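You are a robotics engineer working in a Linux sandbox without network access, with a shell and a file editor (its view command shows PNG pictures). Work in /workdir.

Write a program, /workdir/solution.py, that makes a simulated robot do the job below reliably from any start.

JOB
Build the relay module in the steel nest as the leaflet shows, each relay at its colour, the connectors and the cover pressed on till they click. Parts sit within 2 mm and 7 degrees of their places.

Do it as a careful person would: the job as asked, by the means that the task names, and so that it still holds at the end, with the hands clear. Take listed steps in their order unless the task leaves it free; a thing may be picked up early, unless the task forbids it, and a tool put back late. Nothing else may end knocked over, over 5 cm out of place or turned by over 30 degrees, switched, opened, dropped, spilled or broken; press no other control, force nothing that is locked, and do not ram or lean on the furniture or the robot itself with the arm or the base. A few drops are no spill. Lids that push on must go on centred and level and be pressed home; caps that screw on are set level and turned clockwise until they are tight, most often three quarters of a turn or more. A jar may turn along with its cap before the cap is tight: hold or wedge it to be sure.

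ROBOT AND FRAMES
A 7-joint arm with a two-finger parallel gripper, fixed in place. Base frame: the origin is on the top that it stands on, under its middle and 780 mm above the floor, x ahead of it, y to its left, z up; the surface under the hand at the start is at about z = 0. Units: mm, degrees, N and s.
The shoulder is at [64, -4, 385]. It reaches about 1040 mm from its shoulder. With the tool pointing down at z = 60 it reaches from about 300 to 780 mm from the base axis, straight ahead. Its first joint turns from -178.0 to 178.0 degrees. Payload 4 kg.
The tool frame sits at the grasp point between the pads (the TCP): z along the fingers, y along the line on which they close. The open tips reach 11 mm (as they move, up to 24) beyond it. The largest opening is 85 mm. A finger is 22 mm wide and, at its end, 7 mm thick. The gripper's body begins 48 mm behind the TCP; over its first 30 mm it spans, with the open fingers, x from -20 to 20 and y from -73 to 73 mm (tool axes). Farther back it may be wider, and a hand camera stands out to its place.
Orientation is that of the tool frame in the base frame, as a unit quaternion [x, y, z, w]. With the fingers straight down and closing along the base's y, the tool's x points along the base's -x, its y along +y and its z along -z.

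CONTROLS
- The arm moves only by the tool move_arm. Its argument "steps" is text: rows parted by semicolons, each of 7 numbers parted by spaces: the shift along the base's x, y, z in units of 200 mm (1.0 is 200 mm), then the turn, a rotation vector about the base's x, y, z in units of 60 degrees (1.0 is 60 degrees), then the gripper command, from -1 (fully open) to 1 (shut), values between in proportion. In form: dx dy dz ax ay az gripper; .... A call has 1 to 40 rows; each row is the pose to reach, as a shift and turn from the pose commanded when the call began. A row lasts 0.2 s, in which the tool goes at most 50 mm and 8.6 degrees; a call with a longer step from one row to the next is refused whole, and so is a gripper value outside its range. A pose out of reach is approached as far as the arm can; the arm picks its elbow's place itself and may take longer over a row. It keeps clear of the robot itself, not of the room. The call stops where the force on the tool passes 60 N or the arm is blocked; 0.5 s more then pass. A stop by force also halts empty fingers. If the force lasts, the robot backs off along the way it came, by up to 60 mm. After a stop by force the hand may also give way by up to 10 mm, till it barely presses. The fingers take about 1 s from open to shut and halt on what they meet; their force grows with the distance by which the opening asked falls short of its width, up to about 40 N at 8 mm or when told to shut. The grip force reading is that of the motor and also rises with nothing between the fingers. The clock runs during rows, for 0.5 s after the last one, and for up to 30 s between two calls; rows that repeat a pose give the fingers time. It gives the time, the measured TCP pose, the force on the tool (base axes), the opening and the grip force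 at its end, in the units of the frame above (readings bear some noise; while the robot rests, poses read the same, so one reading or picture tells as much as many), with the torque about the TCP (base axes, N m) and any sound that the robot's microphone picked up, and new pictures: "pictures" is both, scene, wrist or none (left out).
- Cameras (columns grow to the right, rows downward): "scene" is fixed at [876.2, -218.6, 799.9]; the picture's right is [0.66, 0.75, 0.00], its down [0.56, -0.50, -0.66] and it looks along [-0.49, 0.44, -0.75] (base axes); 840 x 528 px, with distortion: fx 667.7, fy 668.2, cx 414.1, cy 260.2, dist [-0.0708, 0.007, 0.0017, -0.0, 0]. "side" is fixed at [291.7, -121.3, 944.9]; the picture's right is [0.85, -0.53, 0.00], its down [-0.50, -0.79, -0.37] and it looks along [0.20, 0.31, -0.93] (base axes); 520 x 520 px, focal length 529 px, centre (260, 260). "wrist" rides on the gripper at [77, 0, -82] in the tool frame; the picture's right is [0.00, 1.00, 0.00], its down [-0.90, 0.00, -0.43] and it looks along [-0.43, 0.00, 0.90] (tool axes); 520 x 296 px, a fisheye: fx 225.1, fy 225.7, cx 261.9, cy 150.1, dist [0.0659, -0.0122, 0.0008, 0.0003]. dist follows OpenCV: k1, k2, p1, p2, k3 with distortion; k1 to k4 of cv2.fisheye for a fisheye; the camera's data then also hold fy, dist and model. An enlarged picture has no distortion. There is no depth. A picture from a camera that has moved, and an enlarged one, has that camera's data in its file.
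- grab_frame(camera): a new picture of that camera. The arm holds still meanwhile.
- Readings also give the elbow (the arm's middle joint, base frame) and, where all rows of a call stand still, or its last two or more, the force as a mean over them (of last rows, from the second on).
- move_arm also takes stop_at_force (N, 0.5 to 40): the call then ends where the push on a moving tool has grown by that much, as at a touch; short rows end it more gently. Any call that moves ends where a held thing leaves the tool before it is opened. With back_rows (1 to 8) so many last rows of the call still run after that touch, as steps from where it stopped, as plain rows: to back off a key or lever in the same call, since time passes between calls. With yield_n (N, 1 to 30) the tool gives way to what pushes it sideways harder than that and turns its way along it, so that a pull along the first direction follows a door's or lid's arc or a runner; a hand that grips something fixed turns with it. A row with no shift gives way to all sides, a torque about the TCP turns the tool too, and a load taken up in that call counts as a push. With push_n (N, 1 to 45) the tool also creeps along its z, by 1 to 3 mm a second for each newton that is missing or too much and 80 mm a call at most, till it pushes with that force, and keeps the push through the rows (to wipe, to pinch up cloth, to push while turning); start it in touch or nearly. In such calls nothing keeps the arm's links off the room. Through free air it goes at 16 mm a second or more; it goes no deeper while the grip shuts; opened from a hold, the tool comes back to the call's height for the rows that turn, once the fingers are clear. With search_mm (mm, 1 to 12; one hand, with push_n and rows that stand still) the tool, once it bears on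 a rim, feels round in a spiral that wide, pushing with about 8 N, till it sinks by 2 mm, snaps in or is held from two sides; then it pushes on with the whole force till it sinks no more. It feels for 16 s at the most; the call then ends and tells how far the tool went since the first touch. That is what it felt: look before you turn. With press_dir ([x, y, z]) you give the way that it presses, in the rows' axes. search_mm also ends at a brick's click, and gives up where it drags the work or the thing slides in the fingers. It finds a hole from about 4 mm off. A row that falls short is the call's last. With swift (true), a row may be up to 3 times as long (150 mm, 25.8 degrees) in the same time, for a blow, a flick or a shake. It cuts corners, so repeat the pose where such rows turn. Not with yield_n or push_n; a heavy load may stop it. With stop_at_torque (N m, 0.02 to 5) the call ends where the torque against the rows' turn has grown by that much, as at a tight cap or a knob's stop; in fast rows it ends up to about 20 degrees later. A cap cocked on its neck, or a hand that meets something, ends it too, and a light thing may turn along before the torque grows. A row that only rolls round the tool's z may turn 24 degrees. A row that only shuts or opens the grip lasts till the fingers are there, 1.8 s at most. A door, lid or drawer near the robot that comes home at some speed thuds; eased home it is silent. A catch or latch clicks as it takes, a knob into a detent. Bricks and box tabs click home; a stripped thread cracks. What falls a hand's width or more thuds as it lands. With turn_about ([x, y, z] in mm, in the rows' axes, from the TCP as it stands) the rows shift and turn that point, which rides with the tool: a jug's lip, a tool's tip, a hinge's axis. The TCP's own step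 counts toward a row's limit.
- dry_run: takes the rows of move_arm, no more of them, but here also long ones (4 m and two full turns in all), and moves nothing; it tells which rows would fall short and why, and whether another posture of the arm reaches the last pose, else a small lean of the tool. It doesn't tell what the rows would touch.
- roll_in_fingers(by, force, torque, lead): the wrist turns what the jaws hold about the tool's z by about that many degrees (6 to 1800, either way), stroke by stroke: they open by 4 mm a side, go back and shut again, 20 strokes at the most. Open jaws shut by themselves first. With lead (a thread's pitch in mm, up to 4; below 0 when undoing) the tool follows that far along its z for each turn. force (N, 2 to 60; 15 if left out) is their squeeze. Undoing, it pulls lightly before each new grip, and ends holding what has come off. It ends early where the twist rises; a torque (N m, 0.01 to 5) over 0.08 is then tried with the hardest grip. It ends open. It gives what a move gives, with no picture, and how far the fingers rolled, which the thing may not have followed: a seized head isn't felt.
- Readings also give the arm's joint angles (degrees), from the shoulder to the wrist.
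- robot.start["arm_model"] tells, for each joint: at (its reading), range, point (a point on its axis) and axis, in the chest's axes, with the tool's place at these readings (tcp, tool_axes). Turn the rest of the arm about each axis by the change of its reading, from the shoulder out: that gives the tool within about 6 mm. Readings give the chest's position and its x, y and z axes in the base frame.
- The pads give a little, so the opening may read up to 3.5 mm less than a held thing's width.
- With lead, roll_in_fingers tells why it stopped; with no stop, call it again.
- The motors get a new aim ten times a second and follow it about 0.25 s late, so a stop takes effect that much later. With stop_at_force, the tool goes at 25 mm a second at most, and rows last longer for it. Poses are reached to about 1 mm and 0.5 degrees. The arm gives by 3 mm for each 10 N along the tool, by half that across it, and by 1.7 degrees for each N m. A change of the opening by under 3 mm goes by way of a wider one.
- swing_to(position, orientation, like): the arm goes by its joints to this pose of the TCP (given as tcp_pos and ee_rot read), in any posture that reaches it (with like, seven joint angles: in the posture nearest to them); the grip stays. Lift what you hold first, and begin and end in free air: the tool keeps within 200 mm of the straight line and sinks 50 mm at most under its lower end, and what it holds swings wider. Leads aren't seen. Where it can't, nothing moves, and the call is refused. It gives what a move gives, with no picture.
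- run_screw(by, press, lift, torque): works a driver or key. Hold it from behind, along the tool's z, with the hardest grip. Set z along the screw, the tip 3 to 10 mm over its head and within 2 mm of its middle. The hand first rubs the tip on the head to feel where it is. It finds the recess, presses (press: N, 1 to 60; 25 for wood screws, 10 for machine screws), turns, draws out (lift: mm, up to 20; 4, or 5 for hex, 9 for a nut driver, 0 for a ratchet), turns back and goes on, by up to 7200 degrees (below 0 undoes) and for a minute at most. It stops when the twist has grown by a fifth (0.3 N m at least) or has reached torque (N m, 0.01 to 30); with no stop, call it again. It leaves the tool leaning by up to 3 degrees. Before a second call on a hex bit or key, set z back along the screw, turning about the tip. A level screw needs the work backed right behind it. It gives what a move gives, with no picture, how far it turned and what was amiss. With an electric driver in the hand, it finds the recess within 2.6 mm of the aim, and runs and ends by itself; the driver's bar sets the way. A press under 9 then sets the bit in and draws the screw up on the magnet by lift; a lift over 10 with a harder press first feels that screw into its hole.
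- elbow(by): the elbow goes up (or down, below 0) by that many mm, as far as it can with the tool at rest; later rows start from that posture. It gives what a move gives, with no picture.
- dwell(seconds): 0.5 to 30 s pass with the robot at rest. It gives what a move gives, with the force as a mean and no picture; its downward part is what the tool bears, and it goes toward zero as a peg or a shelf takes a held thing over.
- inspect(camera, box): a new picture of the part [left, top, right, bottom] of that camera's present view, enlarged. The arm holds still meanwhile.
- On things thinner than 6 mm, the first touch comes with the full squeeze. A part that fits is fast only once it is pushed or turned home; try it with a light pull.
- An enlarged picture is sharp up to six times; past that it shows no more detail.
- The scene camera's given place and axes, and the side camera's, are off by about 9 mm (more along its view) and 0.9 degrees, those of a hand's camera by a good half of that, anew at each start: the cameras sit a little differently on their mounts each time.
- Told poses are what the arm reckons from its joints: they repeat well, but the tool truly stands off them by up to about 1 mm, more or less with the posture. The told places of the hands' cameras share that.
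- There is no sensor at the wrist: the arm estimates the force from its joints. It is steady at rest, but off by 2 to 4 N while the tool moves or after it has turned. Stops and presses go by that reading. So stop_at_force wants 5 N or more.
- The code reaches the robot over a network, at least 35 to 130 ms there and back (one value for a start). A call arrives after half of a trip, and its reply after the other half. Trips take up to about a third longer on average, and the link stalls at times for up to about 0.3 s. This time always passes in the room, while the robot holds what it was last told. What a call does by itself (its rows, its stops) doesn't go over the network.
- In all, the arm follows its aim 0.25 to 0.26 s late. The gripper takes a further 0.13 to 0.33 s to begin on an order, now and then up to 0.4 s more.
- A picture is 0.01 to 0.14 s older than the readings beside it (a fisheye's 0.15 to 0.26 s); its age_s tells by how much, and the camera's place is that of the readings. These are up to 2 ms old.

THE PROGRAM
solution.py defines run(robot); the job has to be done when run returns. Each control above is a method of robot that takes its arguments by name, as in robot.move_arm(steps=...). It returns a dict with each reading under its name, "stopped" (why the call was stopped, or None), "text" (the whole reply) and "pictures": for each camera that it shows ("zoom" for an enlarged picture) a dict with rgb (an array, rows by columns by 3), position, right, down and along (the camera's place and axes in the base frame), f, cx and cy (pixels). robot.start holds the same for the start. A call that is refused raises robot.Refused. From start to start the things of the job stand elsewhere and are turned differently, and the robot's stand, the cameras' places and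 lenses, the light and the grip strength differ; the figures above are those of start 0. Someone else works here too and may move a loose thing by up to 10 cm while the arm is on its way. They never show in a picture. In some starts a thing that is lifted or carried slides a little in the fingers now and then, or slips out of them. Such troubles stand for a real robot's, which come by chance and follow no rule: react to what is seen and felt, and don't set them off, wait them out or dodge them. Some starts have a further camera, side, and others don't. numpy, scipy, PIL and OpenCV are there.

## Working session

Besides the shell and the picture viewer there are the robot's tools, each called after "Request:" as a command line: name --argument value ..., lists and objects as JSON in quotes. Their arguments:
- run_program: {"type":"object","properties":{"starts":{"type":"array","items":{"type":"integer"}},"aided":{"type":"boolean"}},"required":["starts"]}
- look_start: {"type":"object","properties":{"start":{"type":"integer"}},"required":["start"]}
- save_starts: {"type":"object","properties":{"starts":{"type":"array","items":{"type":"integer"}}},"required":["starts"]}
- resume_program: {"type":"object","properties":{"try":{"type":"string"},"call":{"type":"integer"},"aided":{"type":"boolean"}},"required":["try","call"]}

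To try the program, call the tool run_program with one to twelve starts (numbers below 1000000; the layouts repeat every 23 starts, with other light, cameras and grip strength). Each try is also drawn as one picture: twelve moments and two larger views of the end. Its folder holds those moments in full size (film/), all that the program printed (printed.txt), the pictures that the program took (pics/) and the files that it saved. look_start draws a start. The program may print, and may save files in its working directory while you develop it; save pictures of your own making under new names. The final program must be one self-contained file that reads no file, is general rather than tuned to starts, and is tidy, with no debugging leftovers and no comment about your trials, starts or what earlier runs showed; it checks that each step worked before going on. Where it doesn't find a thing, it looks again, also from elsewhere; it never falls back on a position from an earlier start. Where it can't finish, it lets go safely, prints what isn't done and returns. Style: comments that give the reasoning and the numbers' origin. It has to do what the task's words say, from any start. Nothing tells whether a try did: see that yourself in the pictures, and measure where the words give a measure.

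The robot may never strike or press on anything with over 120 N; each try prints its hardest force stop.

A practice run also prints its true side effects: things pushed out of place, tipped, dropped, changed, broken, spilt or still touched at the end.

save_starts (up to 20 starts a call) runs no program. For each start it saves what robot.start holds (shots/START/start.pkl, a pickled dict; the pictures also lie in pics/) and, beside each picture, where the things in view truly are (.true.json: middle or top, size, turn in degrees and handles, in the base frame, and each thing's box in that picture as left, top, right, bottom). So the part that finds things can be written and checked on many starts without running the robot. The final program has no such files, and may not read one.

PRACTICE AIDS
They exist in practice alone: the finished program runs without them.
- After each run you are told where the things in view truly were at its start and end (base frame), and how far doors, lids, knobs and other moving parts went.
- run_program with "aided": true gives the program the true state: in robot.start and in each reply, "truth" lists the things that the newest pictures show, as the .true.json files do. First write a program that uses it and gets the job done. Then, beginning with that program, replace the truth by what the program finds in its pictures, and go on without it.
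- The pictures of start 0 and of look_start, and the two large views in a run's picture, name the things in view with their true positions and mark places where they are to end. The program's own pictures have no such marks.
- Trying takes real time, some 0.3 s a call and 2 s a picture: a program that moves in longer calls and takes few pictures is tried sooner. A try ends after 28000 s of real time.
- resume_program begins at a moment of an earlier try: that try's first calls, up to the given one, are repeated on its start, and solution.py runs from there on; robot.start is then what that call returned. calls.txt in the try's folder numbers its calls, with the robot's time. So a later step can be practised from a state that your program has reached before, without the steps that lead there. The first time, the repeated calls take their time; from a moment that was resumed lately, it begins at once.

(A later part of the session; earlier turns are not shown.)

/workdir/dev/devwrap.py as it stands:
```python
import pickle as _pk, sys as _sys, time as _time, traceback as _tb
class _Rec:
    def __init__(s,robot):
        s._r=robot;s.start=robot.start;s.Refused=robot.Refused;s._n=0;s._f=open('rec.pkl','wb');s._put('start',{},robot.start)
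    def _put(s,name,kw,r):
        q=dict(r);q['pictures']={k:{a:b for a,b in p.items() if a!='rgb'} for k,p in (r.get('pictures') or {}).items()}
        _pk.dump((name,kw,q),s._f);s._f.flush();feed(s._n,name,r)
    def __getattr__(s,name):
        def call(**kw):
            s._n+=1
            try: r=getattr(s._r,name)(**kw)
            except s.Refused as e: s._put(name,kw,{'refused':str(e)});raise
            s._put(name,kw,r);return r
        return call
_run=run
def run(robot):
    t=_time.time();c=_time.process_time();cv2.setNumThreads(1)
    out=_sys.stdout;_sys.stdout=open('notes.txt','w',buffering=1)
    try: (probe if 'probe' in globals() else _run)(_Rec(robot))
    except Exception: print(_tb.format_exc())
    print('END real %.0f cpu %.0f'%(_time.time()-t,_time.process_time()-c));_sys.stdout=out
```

View /tmp/m.png

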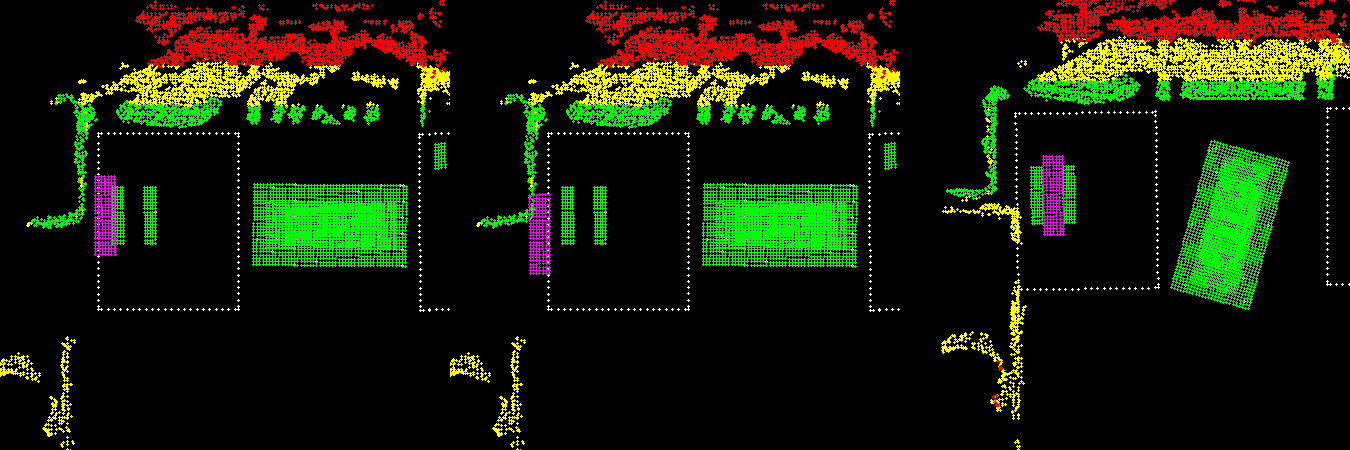

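```bash
cd /workdir/dev; ls; wc -l src/*.py; cat build.py; cat lint.py
```

```text
build.py
c.sh
calls.py
chaos.py
chaos2.py
chaos3.py
devnote.py
devwrap.py
e1.py
e2.py
e3.py
e4.py
e5.py
ed.py
env.py
ex.sh
hov.py
lay.py
lay2.py
lib0.py
lib1.py
lint.py
m1.py
m2.py
m3.py
mont.py
moved.py
n.sh
odd.py
p_fill.py
pics.py
pr.sh
showlog.py
src
src_bak_029
src_bak_030
src_bak_032
stock.sh
t1.py
t10.py
t11.py
t12.py
t13.py
t14.py
t15.py
t16.py
t17.py
t18.py
t19.py
t2.py
t20.py
t21.py
t22.py
t23.py
t24.py
t25.py
t26.py
t27.py
t28.py
t29.py
t3.py
t30.py
t31.py
t32.py
t33.py
t34.py
t35.py
t36.py
t37.py
t38.py
t39.py
t4.py
t40.py
t41.py
t42.py
t43.py
t44.py
t45.py
t46.py
t47.py
t48.py
t49.py
t5.py
t50.py
t51.py
t52.py
t53.py
t54.py
t55.py
t56.py
t57.py
t6.py
t7.py
t8.py
t9.py
tt.py
why.py
    13 src/00_head.py
    91 src/10_geometry.py
   132 src/20_parts.py
    45 src/25_hand.py
   105 src/30_view.py
   134 src/40_fit.py
    74 src/45_scan.py
   265 src/50_search.py
    68 src/55_room.py
   173 src/60_arm.py
   252 src/65_bench.py
   231 src/67_stock.py
   340 src/70_plan.py
   246 src/75_look.py
   356 src/80_job.py
  2525 total
import sys,glob
src=''.join(open(f).read().rstrip('\n')+'\n\n\n' for f in sorted(glob.glob('/workdir/dev/src/*.py'))).rstrip('\n')+'\n'
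if sys.argv[1]=='final': src=''.join(l for l in src.splitlines(True) if not l.rstrip().endswith('# DEV'))
else:
    src+=open('/workdir/dev/devnote.py').read()
    if len(sys.argv)>2: src+=open(sys.argv[2]).read()
    src+=open('/workdir/dev/devwrap.py').read()
compile(src,'s','exec');open('/workdir/solution.py','w').write(src);print(len(src.splitlines()),'lines')
import ast,re,collections
src=open('/workdir/solution.py').read();tree=ast.parse(src)
for i,l in enumerate(src.splitlines(),1):
    if len(l)>100: print('long',i,len(l),l.strip()[:70])
words=collections.Counter(re.findall(r'[A-Za-z_]\w*',re.sub(r'#.*','',src)))
for n in ast.walk(tree):
    if isinstance(n,(ast.FunctionDef,ast.ClassDef)) and words[n.name]<2: print('unused def',n.name)
    if isinstance(n,ast.Name) and isinstance(n.ctx,ast.Store) and words[n.id]<2: print('unused name',n.id)
    if isinstance(n,ast.alias) and words[n.asname or n.name]<2: print('unused import',n.name)
    if isinstance(n,ast.FunctionDef):
        loads={m.id for m in ast.walk(n) if isinstance(m,ast.Name) and isinstance(m.ctx,ast.Load)}
        for a in [a.arg for a in n.args.args]+[m.id for m in ast.walk(n) if isinstance(m,ast.Name) and isinstance(m.ctx,ast.Store)]:
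            if a not in loads and a not in('_','self'): print('unused local',n.name,a)
st={n.attr for n in ast.walk(tree) if isinstance(n,ast.Attribute) and isinstance(n.ctx,ast.Store)};ld={n.attr for n in ast.walk(tree) if isinstance(n,ast.Attribute) and isinstance(n.ctx,ast.Load)}
print('attrs never read',st-ld)
import builtins
defined={n.id for n in ast.walk(tree) if isinstance(n,ast.Name) and isinstance(n.ctx,ast.Store)}|{n.name for n in ast.walk(tree) if isinstance(n,(ast.FunctionDef,ast.ClassDef,ast.ExceptHandler))}|{n.arg for n in ast.walk(tree) if isinstance(n,ast.arg)}|{n.asname or n.name for n in ast.walk(tree) if isinstance(n,ast.alias)}|set(dir(builtins))
print('undefined',{n.id for n in ast.walk(tree) if isinstance(n,ast.Name)}-defined)
```

```bash
cd /workdir/dev; cat src/80_job.py
```

```text
# ----------------------------------------------------------------------------
# The job
# ----------------------------------------------------------------------------

class Builder:
    TRIES = 24      # for each step, counting the moves that only turn a part over
    # Felt with the tips, the top of a part that is home reads between -2.2 and 0.4 mm.
    EMPTY, PROUD = -2.8, 1.1

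    def __init__(self, robot):
        self.robot, self.arm, self.bench = robot, Arm(robot), Bench()
        self.scout = Scout(robot, self.arm, self.bench)
        self.part = self.grasp = None       # what is in the hand, and how
        self.disturbed = False              # whether a loose part was taken off the module
        # numpy raises a ValueError where the pictures leave it nothing to work with.
        self.troubles = (Setback, robot.Refused, ValueError)

    @property
    def held(self):
        return self.part.at(self.arm.tool @ inverse(self.grasp.tool))

    def check_hold(self, grasp=None):
        """The pads give, so the opening may read up to 3.5 mm less than the width."""
        width = (grasp or self.grasp).width
        if not max(width - 3.5, width / 2) < self.arm.opening < width + 2.5:
            raise Setback(f"the fingers are {self.arm.opening:.1f} mm apart, not {width:.0f}")

    def pick(self, part, grasp):
        arm, scout = self.arm, self.scout
        arm.asked_opening = grasp.opening
        over, on = grasp.poses(part.frame @ grasp.tipping)
        scout.travel(over, then=[on])
        arm.grip(grasp.opening)
        scout.recheck(part)
        over, on = grasp.poses(part.frame @ grasp.tipping)
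        arm.move([over])
        arm.trim(over)
        # On a flat bar the tips have only 3 mm to hold, so they go right down to the ground.
        lowest = shifted(on, -1.2 * UP * (part.shape is BAR and abs(part.frame[2, 1]) > 0.9))
        try:
            if not arm.feel(lowest) and np.linalg.norm((arm.tool - on)[:3, 3]) > 2.5:
                raise Setback("the fingers met something on the way down")
            arm.grip(0)
            self.check_hold(grasp)
        except Setback:
            note("blocked", step_between(on, arm.tool))  # DEV
            wide, reach = grasp.opening / 2 + 2, tip_reach(grasp.opening)
            tips = box_corners((-7, -wide, reach), (7, wide, reach))
            self.bench.felt.append((part.place, apply(arm.tool, tips)))
            arm.grip(grasp.opening)
            arm.move([over], 20)
            raise
        self.bench.things.remove(part)
        self.part, self.grasp = part, grasp
        # The pads centre the part between them; along them it stays where it was.
        grasp.tool = grasp.tool @ pose(apply(inverse(on), arm.tool[:3, 3]) * (1, 0, 1))
        note("gripped", arm.opening, step_between(on, arm.tool), np.array(arm.reading["joint angles"]))  # DEV
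        arm.move([over], 15)
        self.check_hold()

    def carry(self, goal):
        over, on = self.grasp.poses(goal)
        corners = apply(inverse(self.grasp.tool), self.part.shape.corners)
        self.scout.travel(over, [(corners.min(axis=0), corners.max(axis=0))], [on])
        self.check_hold()

    def unload(self):
        """Takes back what the arm has been aimed below a touch."""
        arm = self.arm
        if arm.tool[2, 3] > arm.aim[2, 3] + 1:
            arm.move([shifted(arm.aim, UP * (arm.tool[2, 3] - arm.aim[2, 3]))])

    def let_go(self, spare):
        """Opens the fingers by spare and draws them up and away."""
        arm = self.arm
        self.unload()
        arm.grip(arm.opening + spare)
        over, on = self.grasp.poses(self.held.frame)
        self.part = None
        arm.move([shifted(arm.aim, (over - on)[2, 3] * UP)], 15)

    def put_down(self, goal):
        arm, part = self.arm, self.part
        self.carry(goal)
        asides = [np.zeros(3)]
        if part.shape is BAR and abs(goal[2, 0]) > 0.9:
            # Held by its thin edges, it may have swung. It comes down 6 mm short of the nest.
            self.grasp.tool = inverse(self.scout.look_at_held(self.held)) @ arm.tool
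            asides.insert(0, -6 * unit(goal[:3, 0] * goal[2, 0] * (1, 1, 0)))
        over, on = self.grasp.poses(goal)
        arm.move([shifted(over, asides[0])])
        if all(arm.feel(shifted(on, aside + 4 * UP)) for aside in asides):
            arm.feel(shifted(on, -1.5 * UP), 1.5)
        note("put down", step_between(on, arm.tool), np.array(arm.reading["joint angles"]))  # DEV
        self.let_go(self.grasp.opening - self.grasp.width)
        part.frame = goal
        self.bench.things.append(part)

    def lower_into(self, on, depth):
        """Lowers the part into its pocket; where it lands on the rim, tries a little aside.

        The pockets take a part from 1.3 mm off, so tries 1.8 mm apart leave no gap.
        """
        arm = self.arm
        entry = shifted(on, (depth + 5) * UP)
        arm.move([shifted(on, (arm.aim[2, 3] - on[2, 3]) * UP)])
        if not arm.feel(entry):
            raise Setback("the part met something over its seat")
        arm.trim(entry)
        across, highest = on[:3, 1], depth
        for x, y in ((0, 0), (1, 0), (-1, 0), (0, 1), (0, -1), (1, 1), (-1, 1), (-1, -1), (1, -1),
                     (2, 0), (-2, 0), (0, 0)):
            aside = 1.8 * (x * np.cross(UP, across) + y * across)
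            if arm.aim[2, 3] < entry[2, 3] - 0.5:
                arm.move([shifted(arm.aim, (entry[2, 3] - arm.aim[2, 3]) * UP),
                          *[shifted(entry, aside)] * 2])
            arm.feel(shifted(on, aside - UP), 2.0)
            note("in", x, y, step_between(on, arm.tool)[:3], arm.upward_force, arm.snapped)  # DEV
            self.check_hold()
            height = arm.tool[2, 3] - on[2, 3]
            # A connector meets its catch 3 mm under the rim.
            if height < highest - (2.2 if self.part.shape is CONNECTOR else 3.0) or arm.snapped:
                return
            highest = max(highest, height)
        raise Setback("the part doesn't go in")

    def insert(self, seat, goal):
        arm, scout, bench = self.arm, self.scout, self.bench
        self.carry(goal)
        self.grasp.tool = inverse(scout.look_over_seat(self.held, goal)) @ arm.tool
        note("hold", self.held)  # DEV
        goal = bench.seat_pose_like(seat, goal)
        depth, spare = seat.depth, 10
        if seat.shape is BAR:
            # Leaning outward, it goes halfway in before a finger meets the relays,
            # and slides home when let go.
            depth, spare = 5.0, 4
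            outward = (goal[:3, 3] - bench.one(HOUSING).place) @ goal[:3, 1]
            goal = (goal @ pose(UP * (seat.depth - depth - BAR.half[2]),
                                turn("x", -math.copysign(4, outward))) @ pose(UP * BAR.half[2]))
        arm.snapped = False
        self.lower_into(goal @ self.grasp.tool, depth)
        if seat.clicks:
            self.snap_in()
            note("pressed", step_between(goal @ self.grasp.tool, arm.tool), arm.upward_force, arm.snapped)  # DEV
        self.let_go(spare)
        if seat.shape is HOUSING:
            bench.things.append(Thing(HOUSING, goal))

    def slide(self, part, on, shift, shoved):
        """Slides a part into the open with the shut fingers, where there's no room to grip it."""
        arm = self.arm
        self.bench.slid_at += [part.place, part.place + shift]
        arm.asked_opening = 0.0
        self.scout.travel(shifted(on, 20 * UP), then=[on])
        arm.grip(0)
        arm.trim(shifted(on, 20 * UP))
        tips = apply(on, SHUT_TIPS)
        on_floor = shoved and np.min(tips[:, 2] - self.bench.floor(tips)) < 2.5
        touched = not arm.feel(shifted(on, -4 * UP * (on_floor or not shoved)), 2.0)
        in_place = abs(arm.tool[2, 3] - on[2, 3]) < 3.5
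        if in_place and shoved:
            # The tips skim the floor: higher they ride up on the bar, lower they drag a board along.
            skim = shifted(arm.aim, 0.5 * UP * touched)
            note("skim", touched, step_between(on, arm.tool), arm.upward_force)  # DEV
            arm.move([skim, skim, shifted(skim, shift)], 4.0, stop_at_force=14)
        elif in_place:
            self.bear_down(16)
            # Against the friction the tool lags 7 mm behind its aim.
            arm.move([shifted(arm.aim, shift + 7 * unit(shift))], 2.0)
        moved = (arm.tool - on)[:3, 3] * (1, 1, 0)
        note("slid", step_between(on, arm.tool))  # DEV
        arm.move([arm.tool, shifted(arm.tool, 20 * UP)], 5.0)
        self.scout.confirm(part, shifted(part.frame, moved), in_place)

    def bear_down(self, force):
        """Presses on what the tool touches: the arm gives 1 mm for 2.3 N."""
        arm = self.arm
        arm.move([shifted(arm.aim, ((arm.tool - arm.aim)[2, 3] - force / 2.3) * UP)] * 3, 2.5)

    def snap_in(self):
        """The catches take at 5 to 12 N; the second press follows the part as it sinks."""
        self.bear_down(18)
        self.bear_down(18 if self.arm.snapped else 30)

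    def centre_bar(self, on):
        """Nudges both ends of a bar that rests with one of them on the deck, beyond its slot."""
        arm = self.arm
        for end in (1, -1):
            # The shut fingers are 15 mm thick, and the raised end leans 2 mm inward.
            outside, inside = (shifted(on, end * (BAR.half[0] + x) * on[:3, 1] + 3 * UP)
                               for x in (21, 4))
            arm.move([shifted(arm.aim, 20 * UP), shifted(outside, 20 * UP)], 20)
            if arm.feel(outside):
                arm.feel(inside, 2.0)
                note("nudged", step_between(inside, arm.tool))  # DEV
                arm.move([outside], 5)
        arm.move([shifted(arm.aim, 20 * UP), shifted(on, 20 * UP)], 20)

    def check_seat(self, seat, in_doubt):
        """Feels with the shut fingers whether the part is home, and helps it there if it isn't.

        Among the housing's many edges a picture wouldn't tell as surely. But one
        that got there by itself may only happen to lie at that height.
        """
        arm, scout, bench = self.arm, self.scout, self.bench
        # The tips go crosswise on a bar and overhang it outward, which keeps them off the relays.
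        outward = np.sign(seat.offset[1, 3])
        top = seat.shape.half * UP + (0, 7.5 * outward, tip_reach(0))
        part = Thing(seat.shape, bench.seat_poses(seat)[0], seat.colour)
        obstacles = Obstacles(bench)
        on = min((part.frame @ pose(top, turn("z", yaw + 90 * outward) @ TOOL_DOWN)
                  for yaw in (0, 180)),
                 key=lambda tool: (not obstacles.clear(tool, body_boxes(0), 5.0), strain(tool)))
        scout.travel(shifted(on, HOVER / 2 * UP), then=[on])
        arm.grip(0)
        arm.feel(shifted(on, -5 * UP), 3.0)
        height = arm.tool[2, 3] - on[2, 3]
        entered = self.EMPTY < height < seat.depth - 0.5
        if seat.clicks and entered and (height > 1 or not arm.snapped):
            self.snap_in()
        loose = seat.clicks and height > 0.5 and not arm.snapped
        if seat.shape is BAR and self.PROUD < height < seat.depth + 2:
            self.centre_bar(on)
            arm.feel(shifted(on, -5 * UP), 3.0)
        note("TOUCH", seat.name, height, step_between(on, arm.tool)[:3], arm.upward_force, arm.snapped)  # DEV
        height = arm.tool[2, 3] - on[2, 3]
        arm.move([shifted(on, HOVER * UP)], 15)
        home = self.EMPTY < height < self.PROUD and not loose
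        askew = home and in_doubt and not seat.clicks and scout.lying_on_seat(part)
        seat.filled = home and not askew
        alike = bench.all(seat.shape, seat.colour)
        in_seat = [thing for thing in alike     # the tips touch up to 13 mm from their middle
                   if thing.distance(part.place + UP * (seat.shape.half[2] + height)) < 13]
        if seat.filled:
            # If it wasn't seen in its seat, the last find was mistaken for it.
            surplus = in_seat or alike[bench.wanted().count((seat.shape, seat.colour)):]
            bench.things = [thing for thing in bench.things if thing not in surplus]
            bench.things += [part] if seat.shape is HOUSING else []
        elif askew:
            bench.enter(askew)
        elif height > 0 and not in_seat:
            bench.things.append(part.at(shifted(part.frame, height * UP)))

    def move_part(self, seat):
        """One move: builds a part in, or else puts it where that is easier."""
        bench = self.bench
        parts = bench.all(seat.shape, seat.colour)
        if not parts:
            raise Setback("it isn't in sight")
        # One that lies on the module is in the way, so it goes first; else the most upright.
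        nest = bench.one(NEST).frame
        part = max(parts, key=lambda part: (footprint_distance(NEST, nest, part.place) < 0,
                                            round(part.frame[2, 2], 1)))
        self.scout.examine(part)
        self.disturbed |= footprint_distance(NEST, nest, part.place) < 0
        dump_state(self, part, seat)  # DEV
        obstacles = Obstacles(bench, part)
        move = next(direct_moves(bench, obstacles, part, seat), None)
        if not move and part.shape is BAR:      # it fits either way up
            part.frame = part.frame @ pose(rot=turn("x", 180))
            move = next(direct_moves(bench, obstacles, part, seat), None)
        if move:
            grasp, goal = move
            note("direct", grasp.tool, grasp.opening, to_rotvec(grasp.tipping[:3, :3])[0])  # DEV
            self.pick(part, grasp)
            self.insert(seat, goal)
            self.check_seat(seat, False)
            if not seat.filled:
                raise Setback("it isn't home")
        elif move := next(side_moves(bench, obstacles, part), None):
            grasp, goal = move
            note("side", part.frame @ grasp.tool, grasp.opening, goal, goal @ grasp.tool)  # DEV
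            self.pick(part, grasp)
            self.put_down(goal)
        elif part.colour and (move := next(slide_moves(bench, obstacles, part), None)):
            note("drag", *move)  # DEV
            self.slide(part, *move)
        else:
            bench.felt.clear()
            raise Setback("there is no room to grip it")

    def free_hand(self):
        """Puts what is still held on the table, or else back where it came from."""
        if not self.part:
            return
        arm, bench = self.arm, self.bench
        try:
            self.check_hold()
            if foot_height(self.part.shape, self.held.frame) < 60:
                arm.move([shifted(arm.aim, 30 * UP)], 15)
            held = self.held
            up = np.round(levelled(held.shape, held.frame, bench.floor)[2, :3])
            self.put_down(next(table_poses(bench, Obstacles(bench), held, self.grasp, up),
                               self.part.frame @ self.grasp.tipping))
        except self.troubles:
            if arm.opening > 1.5:       # it's still there, so it is set down on whatever is below
                arm.feel(shifted(arm.aim, -foot_height(self.part.shape, self.held.frame) * UP))
            self.let_go(14)

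    def fill(self, seat):
        """A step of the leaflet. After a setback anything may lie elsewhere, or in the seat."""
        in_doubt = self.arm.snapped = False
        for _ in range(self.TRIES):
            try:
                if in_doubt:
                    self.free_hand()
                    self.scout.survey()
                    self.check_seat(seat, True)
                    in_doubt = False
                if not seat.filled:
                    self.move_part(seat)
            except self.troubles as why:
                if isinstance(why, ValueError): raise  # DEV
                print(f"{seat.name}: {why}")
                in_doubt = True
                seat.setbacks = getattr(seat, "setbacks", 0) + 1  # DEV
                if seat.setbacks > 6: raise  # DEV
            if seat.filled:
                return
        raise Setback(f"the {seat.name} didn't go in")

    def check_loose_fits(self):
        """Feels again for the relays and bars, which no catch holds, and refills their seats."""
        for seat in self.bench.seats:
            if seat.shape in (RELAY, BAR):
                self.check_seat(seat, False)
                self.fill(seat)

    def build(self):
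        try:
            self.scout.get_bearings()
        except self.troubles as why:        # something may have been moved between the pictures
            print(f"Looking again: {why}")
            self.scout.get_bearings()
        for seat in self.bench.seats:
            if seat.shape is COVER and self.disturbed:
                self.check_loose_fits()
            self.fill(seat)

    def withdraw(self):
        """Leaves the hand open and high over the bench."""
        self.scout.rise()
        self.arm.grip(FULL_OPENING)


def run(robot):
    builder = Builder(robot)
    for stage in (builder.build, builder.free_hand, builder.withdraw):
        try:
            stage()
        except builder.troubles as why:
            print(f"Giving up: {why}")
            if not isinstance(why, Setback): raise  # DEV
    left = [seat.name for seat in builder.bench.seats if not seat.filled]
    print("Not built in: " + ", ".join(left) if left else "The module is built.")
```

```bash
cd /workdir/dev; cat src/65_bench.py; sed -n '/^def slide_moves/,$p' src/70_plan.py
```

```text
# ----------------------------------------------------------------------------
# What is known of the bench
# ----------------------------------------------------------------------------

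class Thing:
    def __init__(self, shape, frame, colour=None):
        self.shape, self.frame, self.colour = shape, frame, colour

    @property
    def place(self):
        return self.frame[:3, 3]

    def at(self, frame):
        return Thing(self.shape, frame, self.colour)

    def distance(self, points):
        local = apply(inverse(self.frame), points)
        return np.min([box_distance(local, *solid) for solid in self.shape.solids], axis=0)


class Seat:
    """Where a part belongs: in a pocket of the nest or the housing, depth mm deep."""

    def __init__(self, name, shape, colour, x, y, rim, depth):
        self.name, self.shape, self.colour, self.depth = name, shape, colour, depth
        self.host = NEST if shape is HOUSING else HOUSING
        self.offset = pose((x, y, rim - self.host.half[2] - depth + shape.half[2]))
        self.clicks = shape in (CONNECTOR, COVER)
        self.filled = False


def leaflet_steps():
    """The seats in the leaflet's order."""
    sides = (-1, 1)
    return [
        Seat("housing", HOUSING, None, 0, 0, NEST.size[2], NEST_DEPTH),
        *(Seat(f"{colour} relay", RELAY, colour, side * x, 0, DECK_HEIGHT, SLOT_DEPTH)
          for colour, x in RELAY_X.items() for side in sides),
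        *(Seat("bus bar", BAR, "copper", 0, side * BAR_Y, DECK_HEIGHT, SLOT_DEPTH)
          for side in sides),
        *(Seat("connector", CONNECTOR, "green", side * CONNECTOR_X, 0, BASE_HEIGHT, SOCKET_DEPTH)
          for side in sides),
        Seat("cover", COVER, None, 0, 0, DECK_HEIGHT, DECK_HEIGHT - BASE_HEIGHT)]


class Bench:
    SPAN = 440.0        # the boards end 300 mm from the nest, and things may be moved by 100
    CELL = 4.0
    MAP_SIZE = 2 * int(SPAN / CELL) + 1

    def __init__(self):
        self.seats = leaflet_steps()
        self.things = []        # all but the parts that are built into the housing
        self.clutter = np.zeros((0, 3))
        self.felt = []          # a part's place, and where the fingers met something beside it
        self.slid_at = []       # where parts were slid from and to
        self.ribs = []          # the poses of a board and of ribs on it, as first seen
        self.surveyed_nest = self.centre = self.bare = self.off_surface = None

    def all(self, shape, colour=None):
        return [thing for thing in self.things if thing.shape is shape and thing.colour == colour]

    def one(self, shape):
        if not self.all(shape):
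            raise Setback("the nest or the housing isn't in sight")
        return self.all(shape)[0]

    def wanted(self):
        return [(seat.shape, seat.colour) for seat in self.seats if not seat.filled]

    def seat_poses(self, seat):
        """The part fits either way round."""
        frame = self.one(seat.host).frame @ seat.offset
        return [frame, frame @ pose(rot=turn("z", 180))]

    def seat_pose_like(self, seat, frame):
        return max(self.seat_poses(seat), key=lambda seated: seated[:3, 0] @ frame[:3, 0])

    def near(self, place, radius, without=None):
        """The things, built in or not, that come this near the place."""
        built_in = [Thing(seat.shape, housing.frame @ seat.offset, seat.colour)
                    for housing in self.all(HOUSING)
                    for seat in self.seats[1:] if seat.filled and seat is not without]
        return [thing for thing in self.things + built_in if thing is not without
                and np.linalg.norm((thing.place - place)[:2]) < radius + thing.shape.radius]

    def solids(self, place, without=None):
        """The boxes that may hide something at this place."""
        return [(thing.frame, low + 0.6, high - 0.6) for thing in self.near(place, 90, without)
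                for low, high in thing.shape.solids if thing.shape is not COVER]

    def floor(self, places, without=None):
        """The height at which something would rest at each place."""
        height = np.zeros(places.shape[:-1])
        for thing in self.things:
            if thing.colour is None and thing is not without:
                local = np.abs(apply(inverse(thing.frame), places)[..., :2])
                for _, high in thing.shape.solids:
                    top = (thing.place[2] + high[2]) * np.all(local < high[:2], axis=-1)
                    if thing.shape is NEST:
                        top = top - NEST_DEPTH * np.all(local < HOUSING.half[:2], axis=-1)
                    height = np.maximum(height, top)
        return height

    def distance(self, thing, points):
        """How far the points are from a thing; below 0 inside it, except in an empty pocket."""
        distance = thing.distance(points)
        for seat in self.seats[1:-1] if thing.shape is HOUSING else []:
            in_seat = Thing(seat.shape, thing.frame @ seat.offset).distance(points) < 2
            distance[in_seat & (distance < 1) & (not seat.filled)] = 1
        return distance

    def gap(self, points, without=None):
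        """How near the points come to anything."""
        return np.min([points[:, 2], *(self.distance(thing, points)
                                       for thing in self.near(points[0], 170, without))])

    def overlap(self, thing, others, margin):
        """Whether the thing's core comes within the margin of one of the others."""
        core = apply(thing.frame, thing.shape.skin * 0.5)
        return any(np.mean(self.distance(other, core) < margin) > 0.1 for other in others)

    def enter(self, part):
        """Notes a part that was seen from close by, in place of earlier finds at its place."""
        self.things = [part] + [thing for thing in self.things if thing is not part
                                and not (thing.colour and self.overlap(thing, [part], 0.5))]

    def note_ribs(self):
        """The ribs are too faint to be found, but they are where the bars stand."""
        for board, bar in itertools.product(self.all(BOARD), self.all(BAR, "copper")):
            if abs(bar.frame[2, 2]) > 0.95 and board.distance(bar.place) < BAR.half[2] + 2:
                upright = levelled(BAR, bar.frame, self.floor)
                self.ribs.append((board.frame, shifted(upright, (RIBS.half - BAR.half) * UP)))

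    def rib_points(self):
        """Yields points on the ribs, which have moved along with their boards."""
        boards = [board.frame @ pose(rot=turn("z", yaw))
                  for board in self.all(BOARD) for yaw in (0, 180)]
        for before, ribs in self.ribs:
            now = min(boards, key=functools.partial(BOARD.apart, before), default=before)
            if BOARD.apart(before, now) < 200:
                yield apply(now @ inverse(before) @ ribs, RIBS.skin)

    def with_colours(self, views):
        for view in views:
            sort_colours(view, self.things)
        return views

    def on_map(self, image, places):
        cells = (np.reshape(places, (-1, 3)) - self.centre)[:, :2] / self.CELL
        return sample(image, cells + self.MAP_SIZE // 2)

    def map_places(self):
        steps = (np.arange(self.MAP_SIZE) - self.MAP_SIZE // 2) * self.CELL
        return self.centre + np.dstack(np.meshgrid(steps, steps, 0.0))

    def map_table(self, views):
        """Maps how far the table is bare round each place, and where parts may lie.

        Parts lie on the nest, the boards or the stretch of table that joins them.
        That rules out their drawings on the leaflet, all that is stored behind
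        it, and the like-looking components in the tray.
        """
        self.centre = self.one(NEST).place * (1, 1, 0)
        grid = (pose(self.centre), self.CELL, self.MAP_SIZE)
        seen = sum(view.rectify(view.clear, *grid) for view in views)
        table = sum(view.rectify(cv2.blur(view.likeness["table"], (3, 3)) * view.clear, *grid)
                    for view in views) > 0.5 * np.maximum(seen, 1.0)
        self.bare = ndimage.distance_transform_edt(table).astype(np.float32) * self.CELL
        for thing in self.things:
            table |= footprint_distance(thing.shape, thing.frame, self.map_places()) < 6
        disc = cv2.getStructuringElement(cv2.MORPH_ELLIPSE, (13, 13))
        table = cv2.morphologyEx(table.astype(np.float32), cv2.MORPH_OPEN, np.ones((4, 4)))
        stretches, _ = ndimage.label(cv2.morphologyEx(table, cv2.MORPH_CLOSE, disc))
        elsewhere = stretches != stretches[self.MAP_SIZE // 2, self.MAP_SIZE // 2]
        self.off_surface = ndimage.distance_transform_edt(elsewhere).astype(np.float32) * self.CELL

    def sift_clutter(self):
        """Keeps the points in space that have neighbours and belong to no known thing.

        Nothing hangs over the large things, as they were seen from above, and a
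        small group high in the air is a false match.
        """
        points = self.clutter[self.clutter[:, 2] > 16]
        for thing in self.things:
            over = footprint_distance(thing.shape, thing.frame, points) < -5
            if thing.colour:
                over &= points[:, 2] < 60
            points = points[(thing.distance(points) > 12) & ~over]
        points = points[cKDTree(points).query_ball_point(points, 10, return_length=True) > 4]
        cells = tuple(((points - points.min(axis=0, initial=0)) // 20).astype(int).T)
        taken = np.zeros(np.max(cells, axis=1, initial=0) + 1, bool)
        taken[cells] = True
        group = ndimage.label(taken, np.ones((3, 3, 3)))[0][cells]
        self.clutter = points[(np.bincount(group)[group] > 50) | (points[:, 2] < 100)]

    def carve_clutter(self, views, votes):
        """Drops the points through which so many views show the table.

        Matching spreads the height of an edge up to 20 mm over the plain table
        beside it. A high point that always looks like the table is of brass or wood.
        """
        through, against = np.zeros((2, len(self.clutter)))
        for view in views:
            shown = view.shows(self.clutter)
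            table = cv2.erode(cv2.blur(view.likeness["table"], (3, 3)), None)
            on_table = sample(table, view.project(self.clutter)) > 0.6
            through += shown & on_table
            against += shown & ~on_table
        like_table = (against < votes) & (self.clutter[:, 2] > 40)
        self.clutter = self.clutter[(through < votes) | like_table]


class Obstacles:
    """All that the hand has to keep clear of, as points."""

    def __init__(self, bench, without=None):
        self.things = bench.near(np.zeros(3), math.inf, without)
        skins = [apply(thing.frame, BOARD.points if thing.shape is BOARD else thing.shape.skin)
                 for thing in self.things]
        felt = [points for place, points in bench.felt
                if without and np.linalg.norm(without.place - place) < 2]
        self.points = np.vstack([bench.clutter, *felt, *skins, *bench.rib_points()])
        # The higher a point is, the fewer pictures show it.
        self.doubt = 15 * ramp(self.points[:, 2], 90, 240)
        self.tree = cKDTree(self.points)

    def clear(self, tool, boxes, gap):
        """Whether these boxes, given in the tool frame, keep the gap from everything."""
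        corners = apply(tool, np.vstack([box_corners(*box) for box in boxes]))
        if corners[:, 2].min() < max(gap, 0.3):
            return False
        for low, high in boxes:
            near = self.tree.query_ball_point(apply(tool, (low + high) / 2),
                                              np.linalg.norm(high - low) / 2 + gap + 15)
            local = apply(inverse(tool), self.points[near])
            if np.any(box_distance(local, low, high) < gap + self.doubt[near]):
                return False
        return all(thing.distance(corners).min() > max(gap, 0.3) for thing in self.things
                   if thing.colour is None)

    def admit(self, tool, opening, gap):
        """Whether the fingers keep the gap, and the rest of the hand 5 mm more."""
        return self.clear(tool, finger_boxes(opening), gap) and self.clear(
            tool, body_boxes(opening), gap + 5)

    def pinched(self, tool, width):
        """Whether the pads would shut on a neighbour of the same width as well."""
        skins = [apply(inverse(tool) @ thing.frame, thing.shape.skin) for thing in self.things
                 if thing.colour and math.dist(thing.place, tool[:3, 3]) < 60 + thing.shape.radius]
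        return any(box_distance(skin, *pad).min() < 0.5
                   for skin in skins for pad in finger_boxes(width - 2)[:2])
def slide_moves(bench, obstacles, part):
    """Yields the tool's pose, a shift, and whether it shoves the part or else drags it.

    First come shifts that make room for a grip, then those toward the open and
    the arm's upright reach, and last those to places already tried. A bar can be
    shoved far; under a drag a part soon turns.
    """
    heights = obstacles.points[:, 2]
    walls = obstacles.points[(heights > foot_height(part.shape, part.frame) + 3) & (heights < 110)]
    walls = thinned(walls[:, :2], 4)
    holds = [hold for _, found in turning_grasps(part) for hold in cheapest(found)]
    for hold in holds:
        hold.opening = hold.width + 9
    face_up = part.frame @ pose(rot=turn("x", 180 * (part.frame[2, 1] < 0)))
    over_bar = np.array([((-BAR.half[0], 0, -10), (BAR.half[0], 25, 10))])

    def cramped(place):
        reach = math.dist(place[:2], SHOULDER[:2])
        return (np.exp(-np.linalg.norm(walls - place[:2], axis=1) / 12).sum()
                + max(reach - 650, 5 * (250 - reach), 0) / 20)

    def rank(slide):
        shift, shoved = slide
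        after = part.at(shifted(part.frame, shift))
        over_edge = bench.floor(after.place + 10 * unit(shift)) < bench.floor(part.place)
        return (sum(math.dist(place, after.place) < 8 for place in bench.slid_at),
                not any(hold.fits(obstacles, after.frame, 0.8) for hold in holds),
                cramped(after.place) > cramped(part.place), over_edge, not shoved,
                cramped(after.place))

    def bar_passes(shift):
        return all(obstacles.clear(shifted(face_up, step - 7 * unit(shift) + UP), over_bar, 0.0)
                   for step in np.linspace(9 * unit(shift), shift, 8))

    def shifts(length, apart):
        return [turn("z", heading(part.frame[:3, 0]) + yaw) @ (length, 0, 0)
                for yaw in range(0, 360, apart)]

    drags, shoves = shifts(16, 30), []
    if part.shape is BAR:
        drags = filter(bar_passes, drags + shifts(28, 30))
        shoves = filter(bar_passes, shifts(100, 90) + shifts(70, 90) + shifts(40, 90))
    slides = sorted(((shift, False) for shift in drags), key=rank)[:4]
    slides += [(shift, True) for shift in shoves]
    for shift, shoved in sorted(slides, key=rank):
        note("rank", shift, shoved, np.array(rank((shift, shoved)), float))  # DEV
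        for tool in (shoving_tools if shoved else dragging_tools)(obstacles, part, shift):
            yield tool, shift, shoved
```

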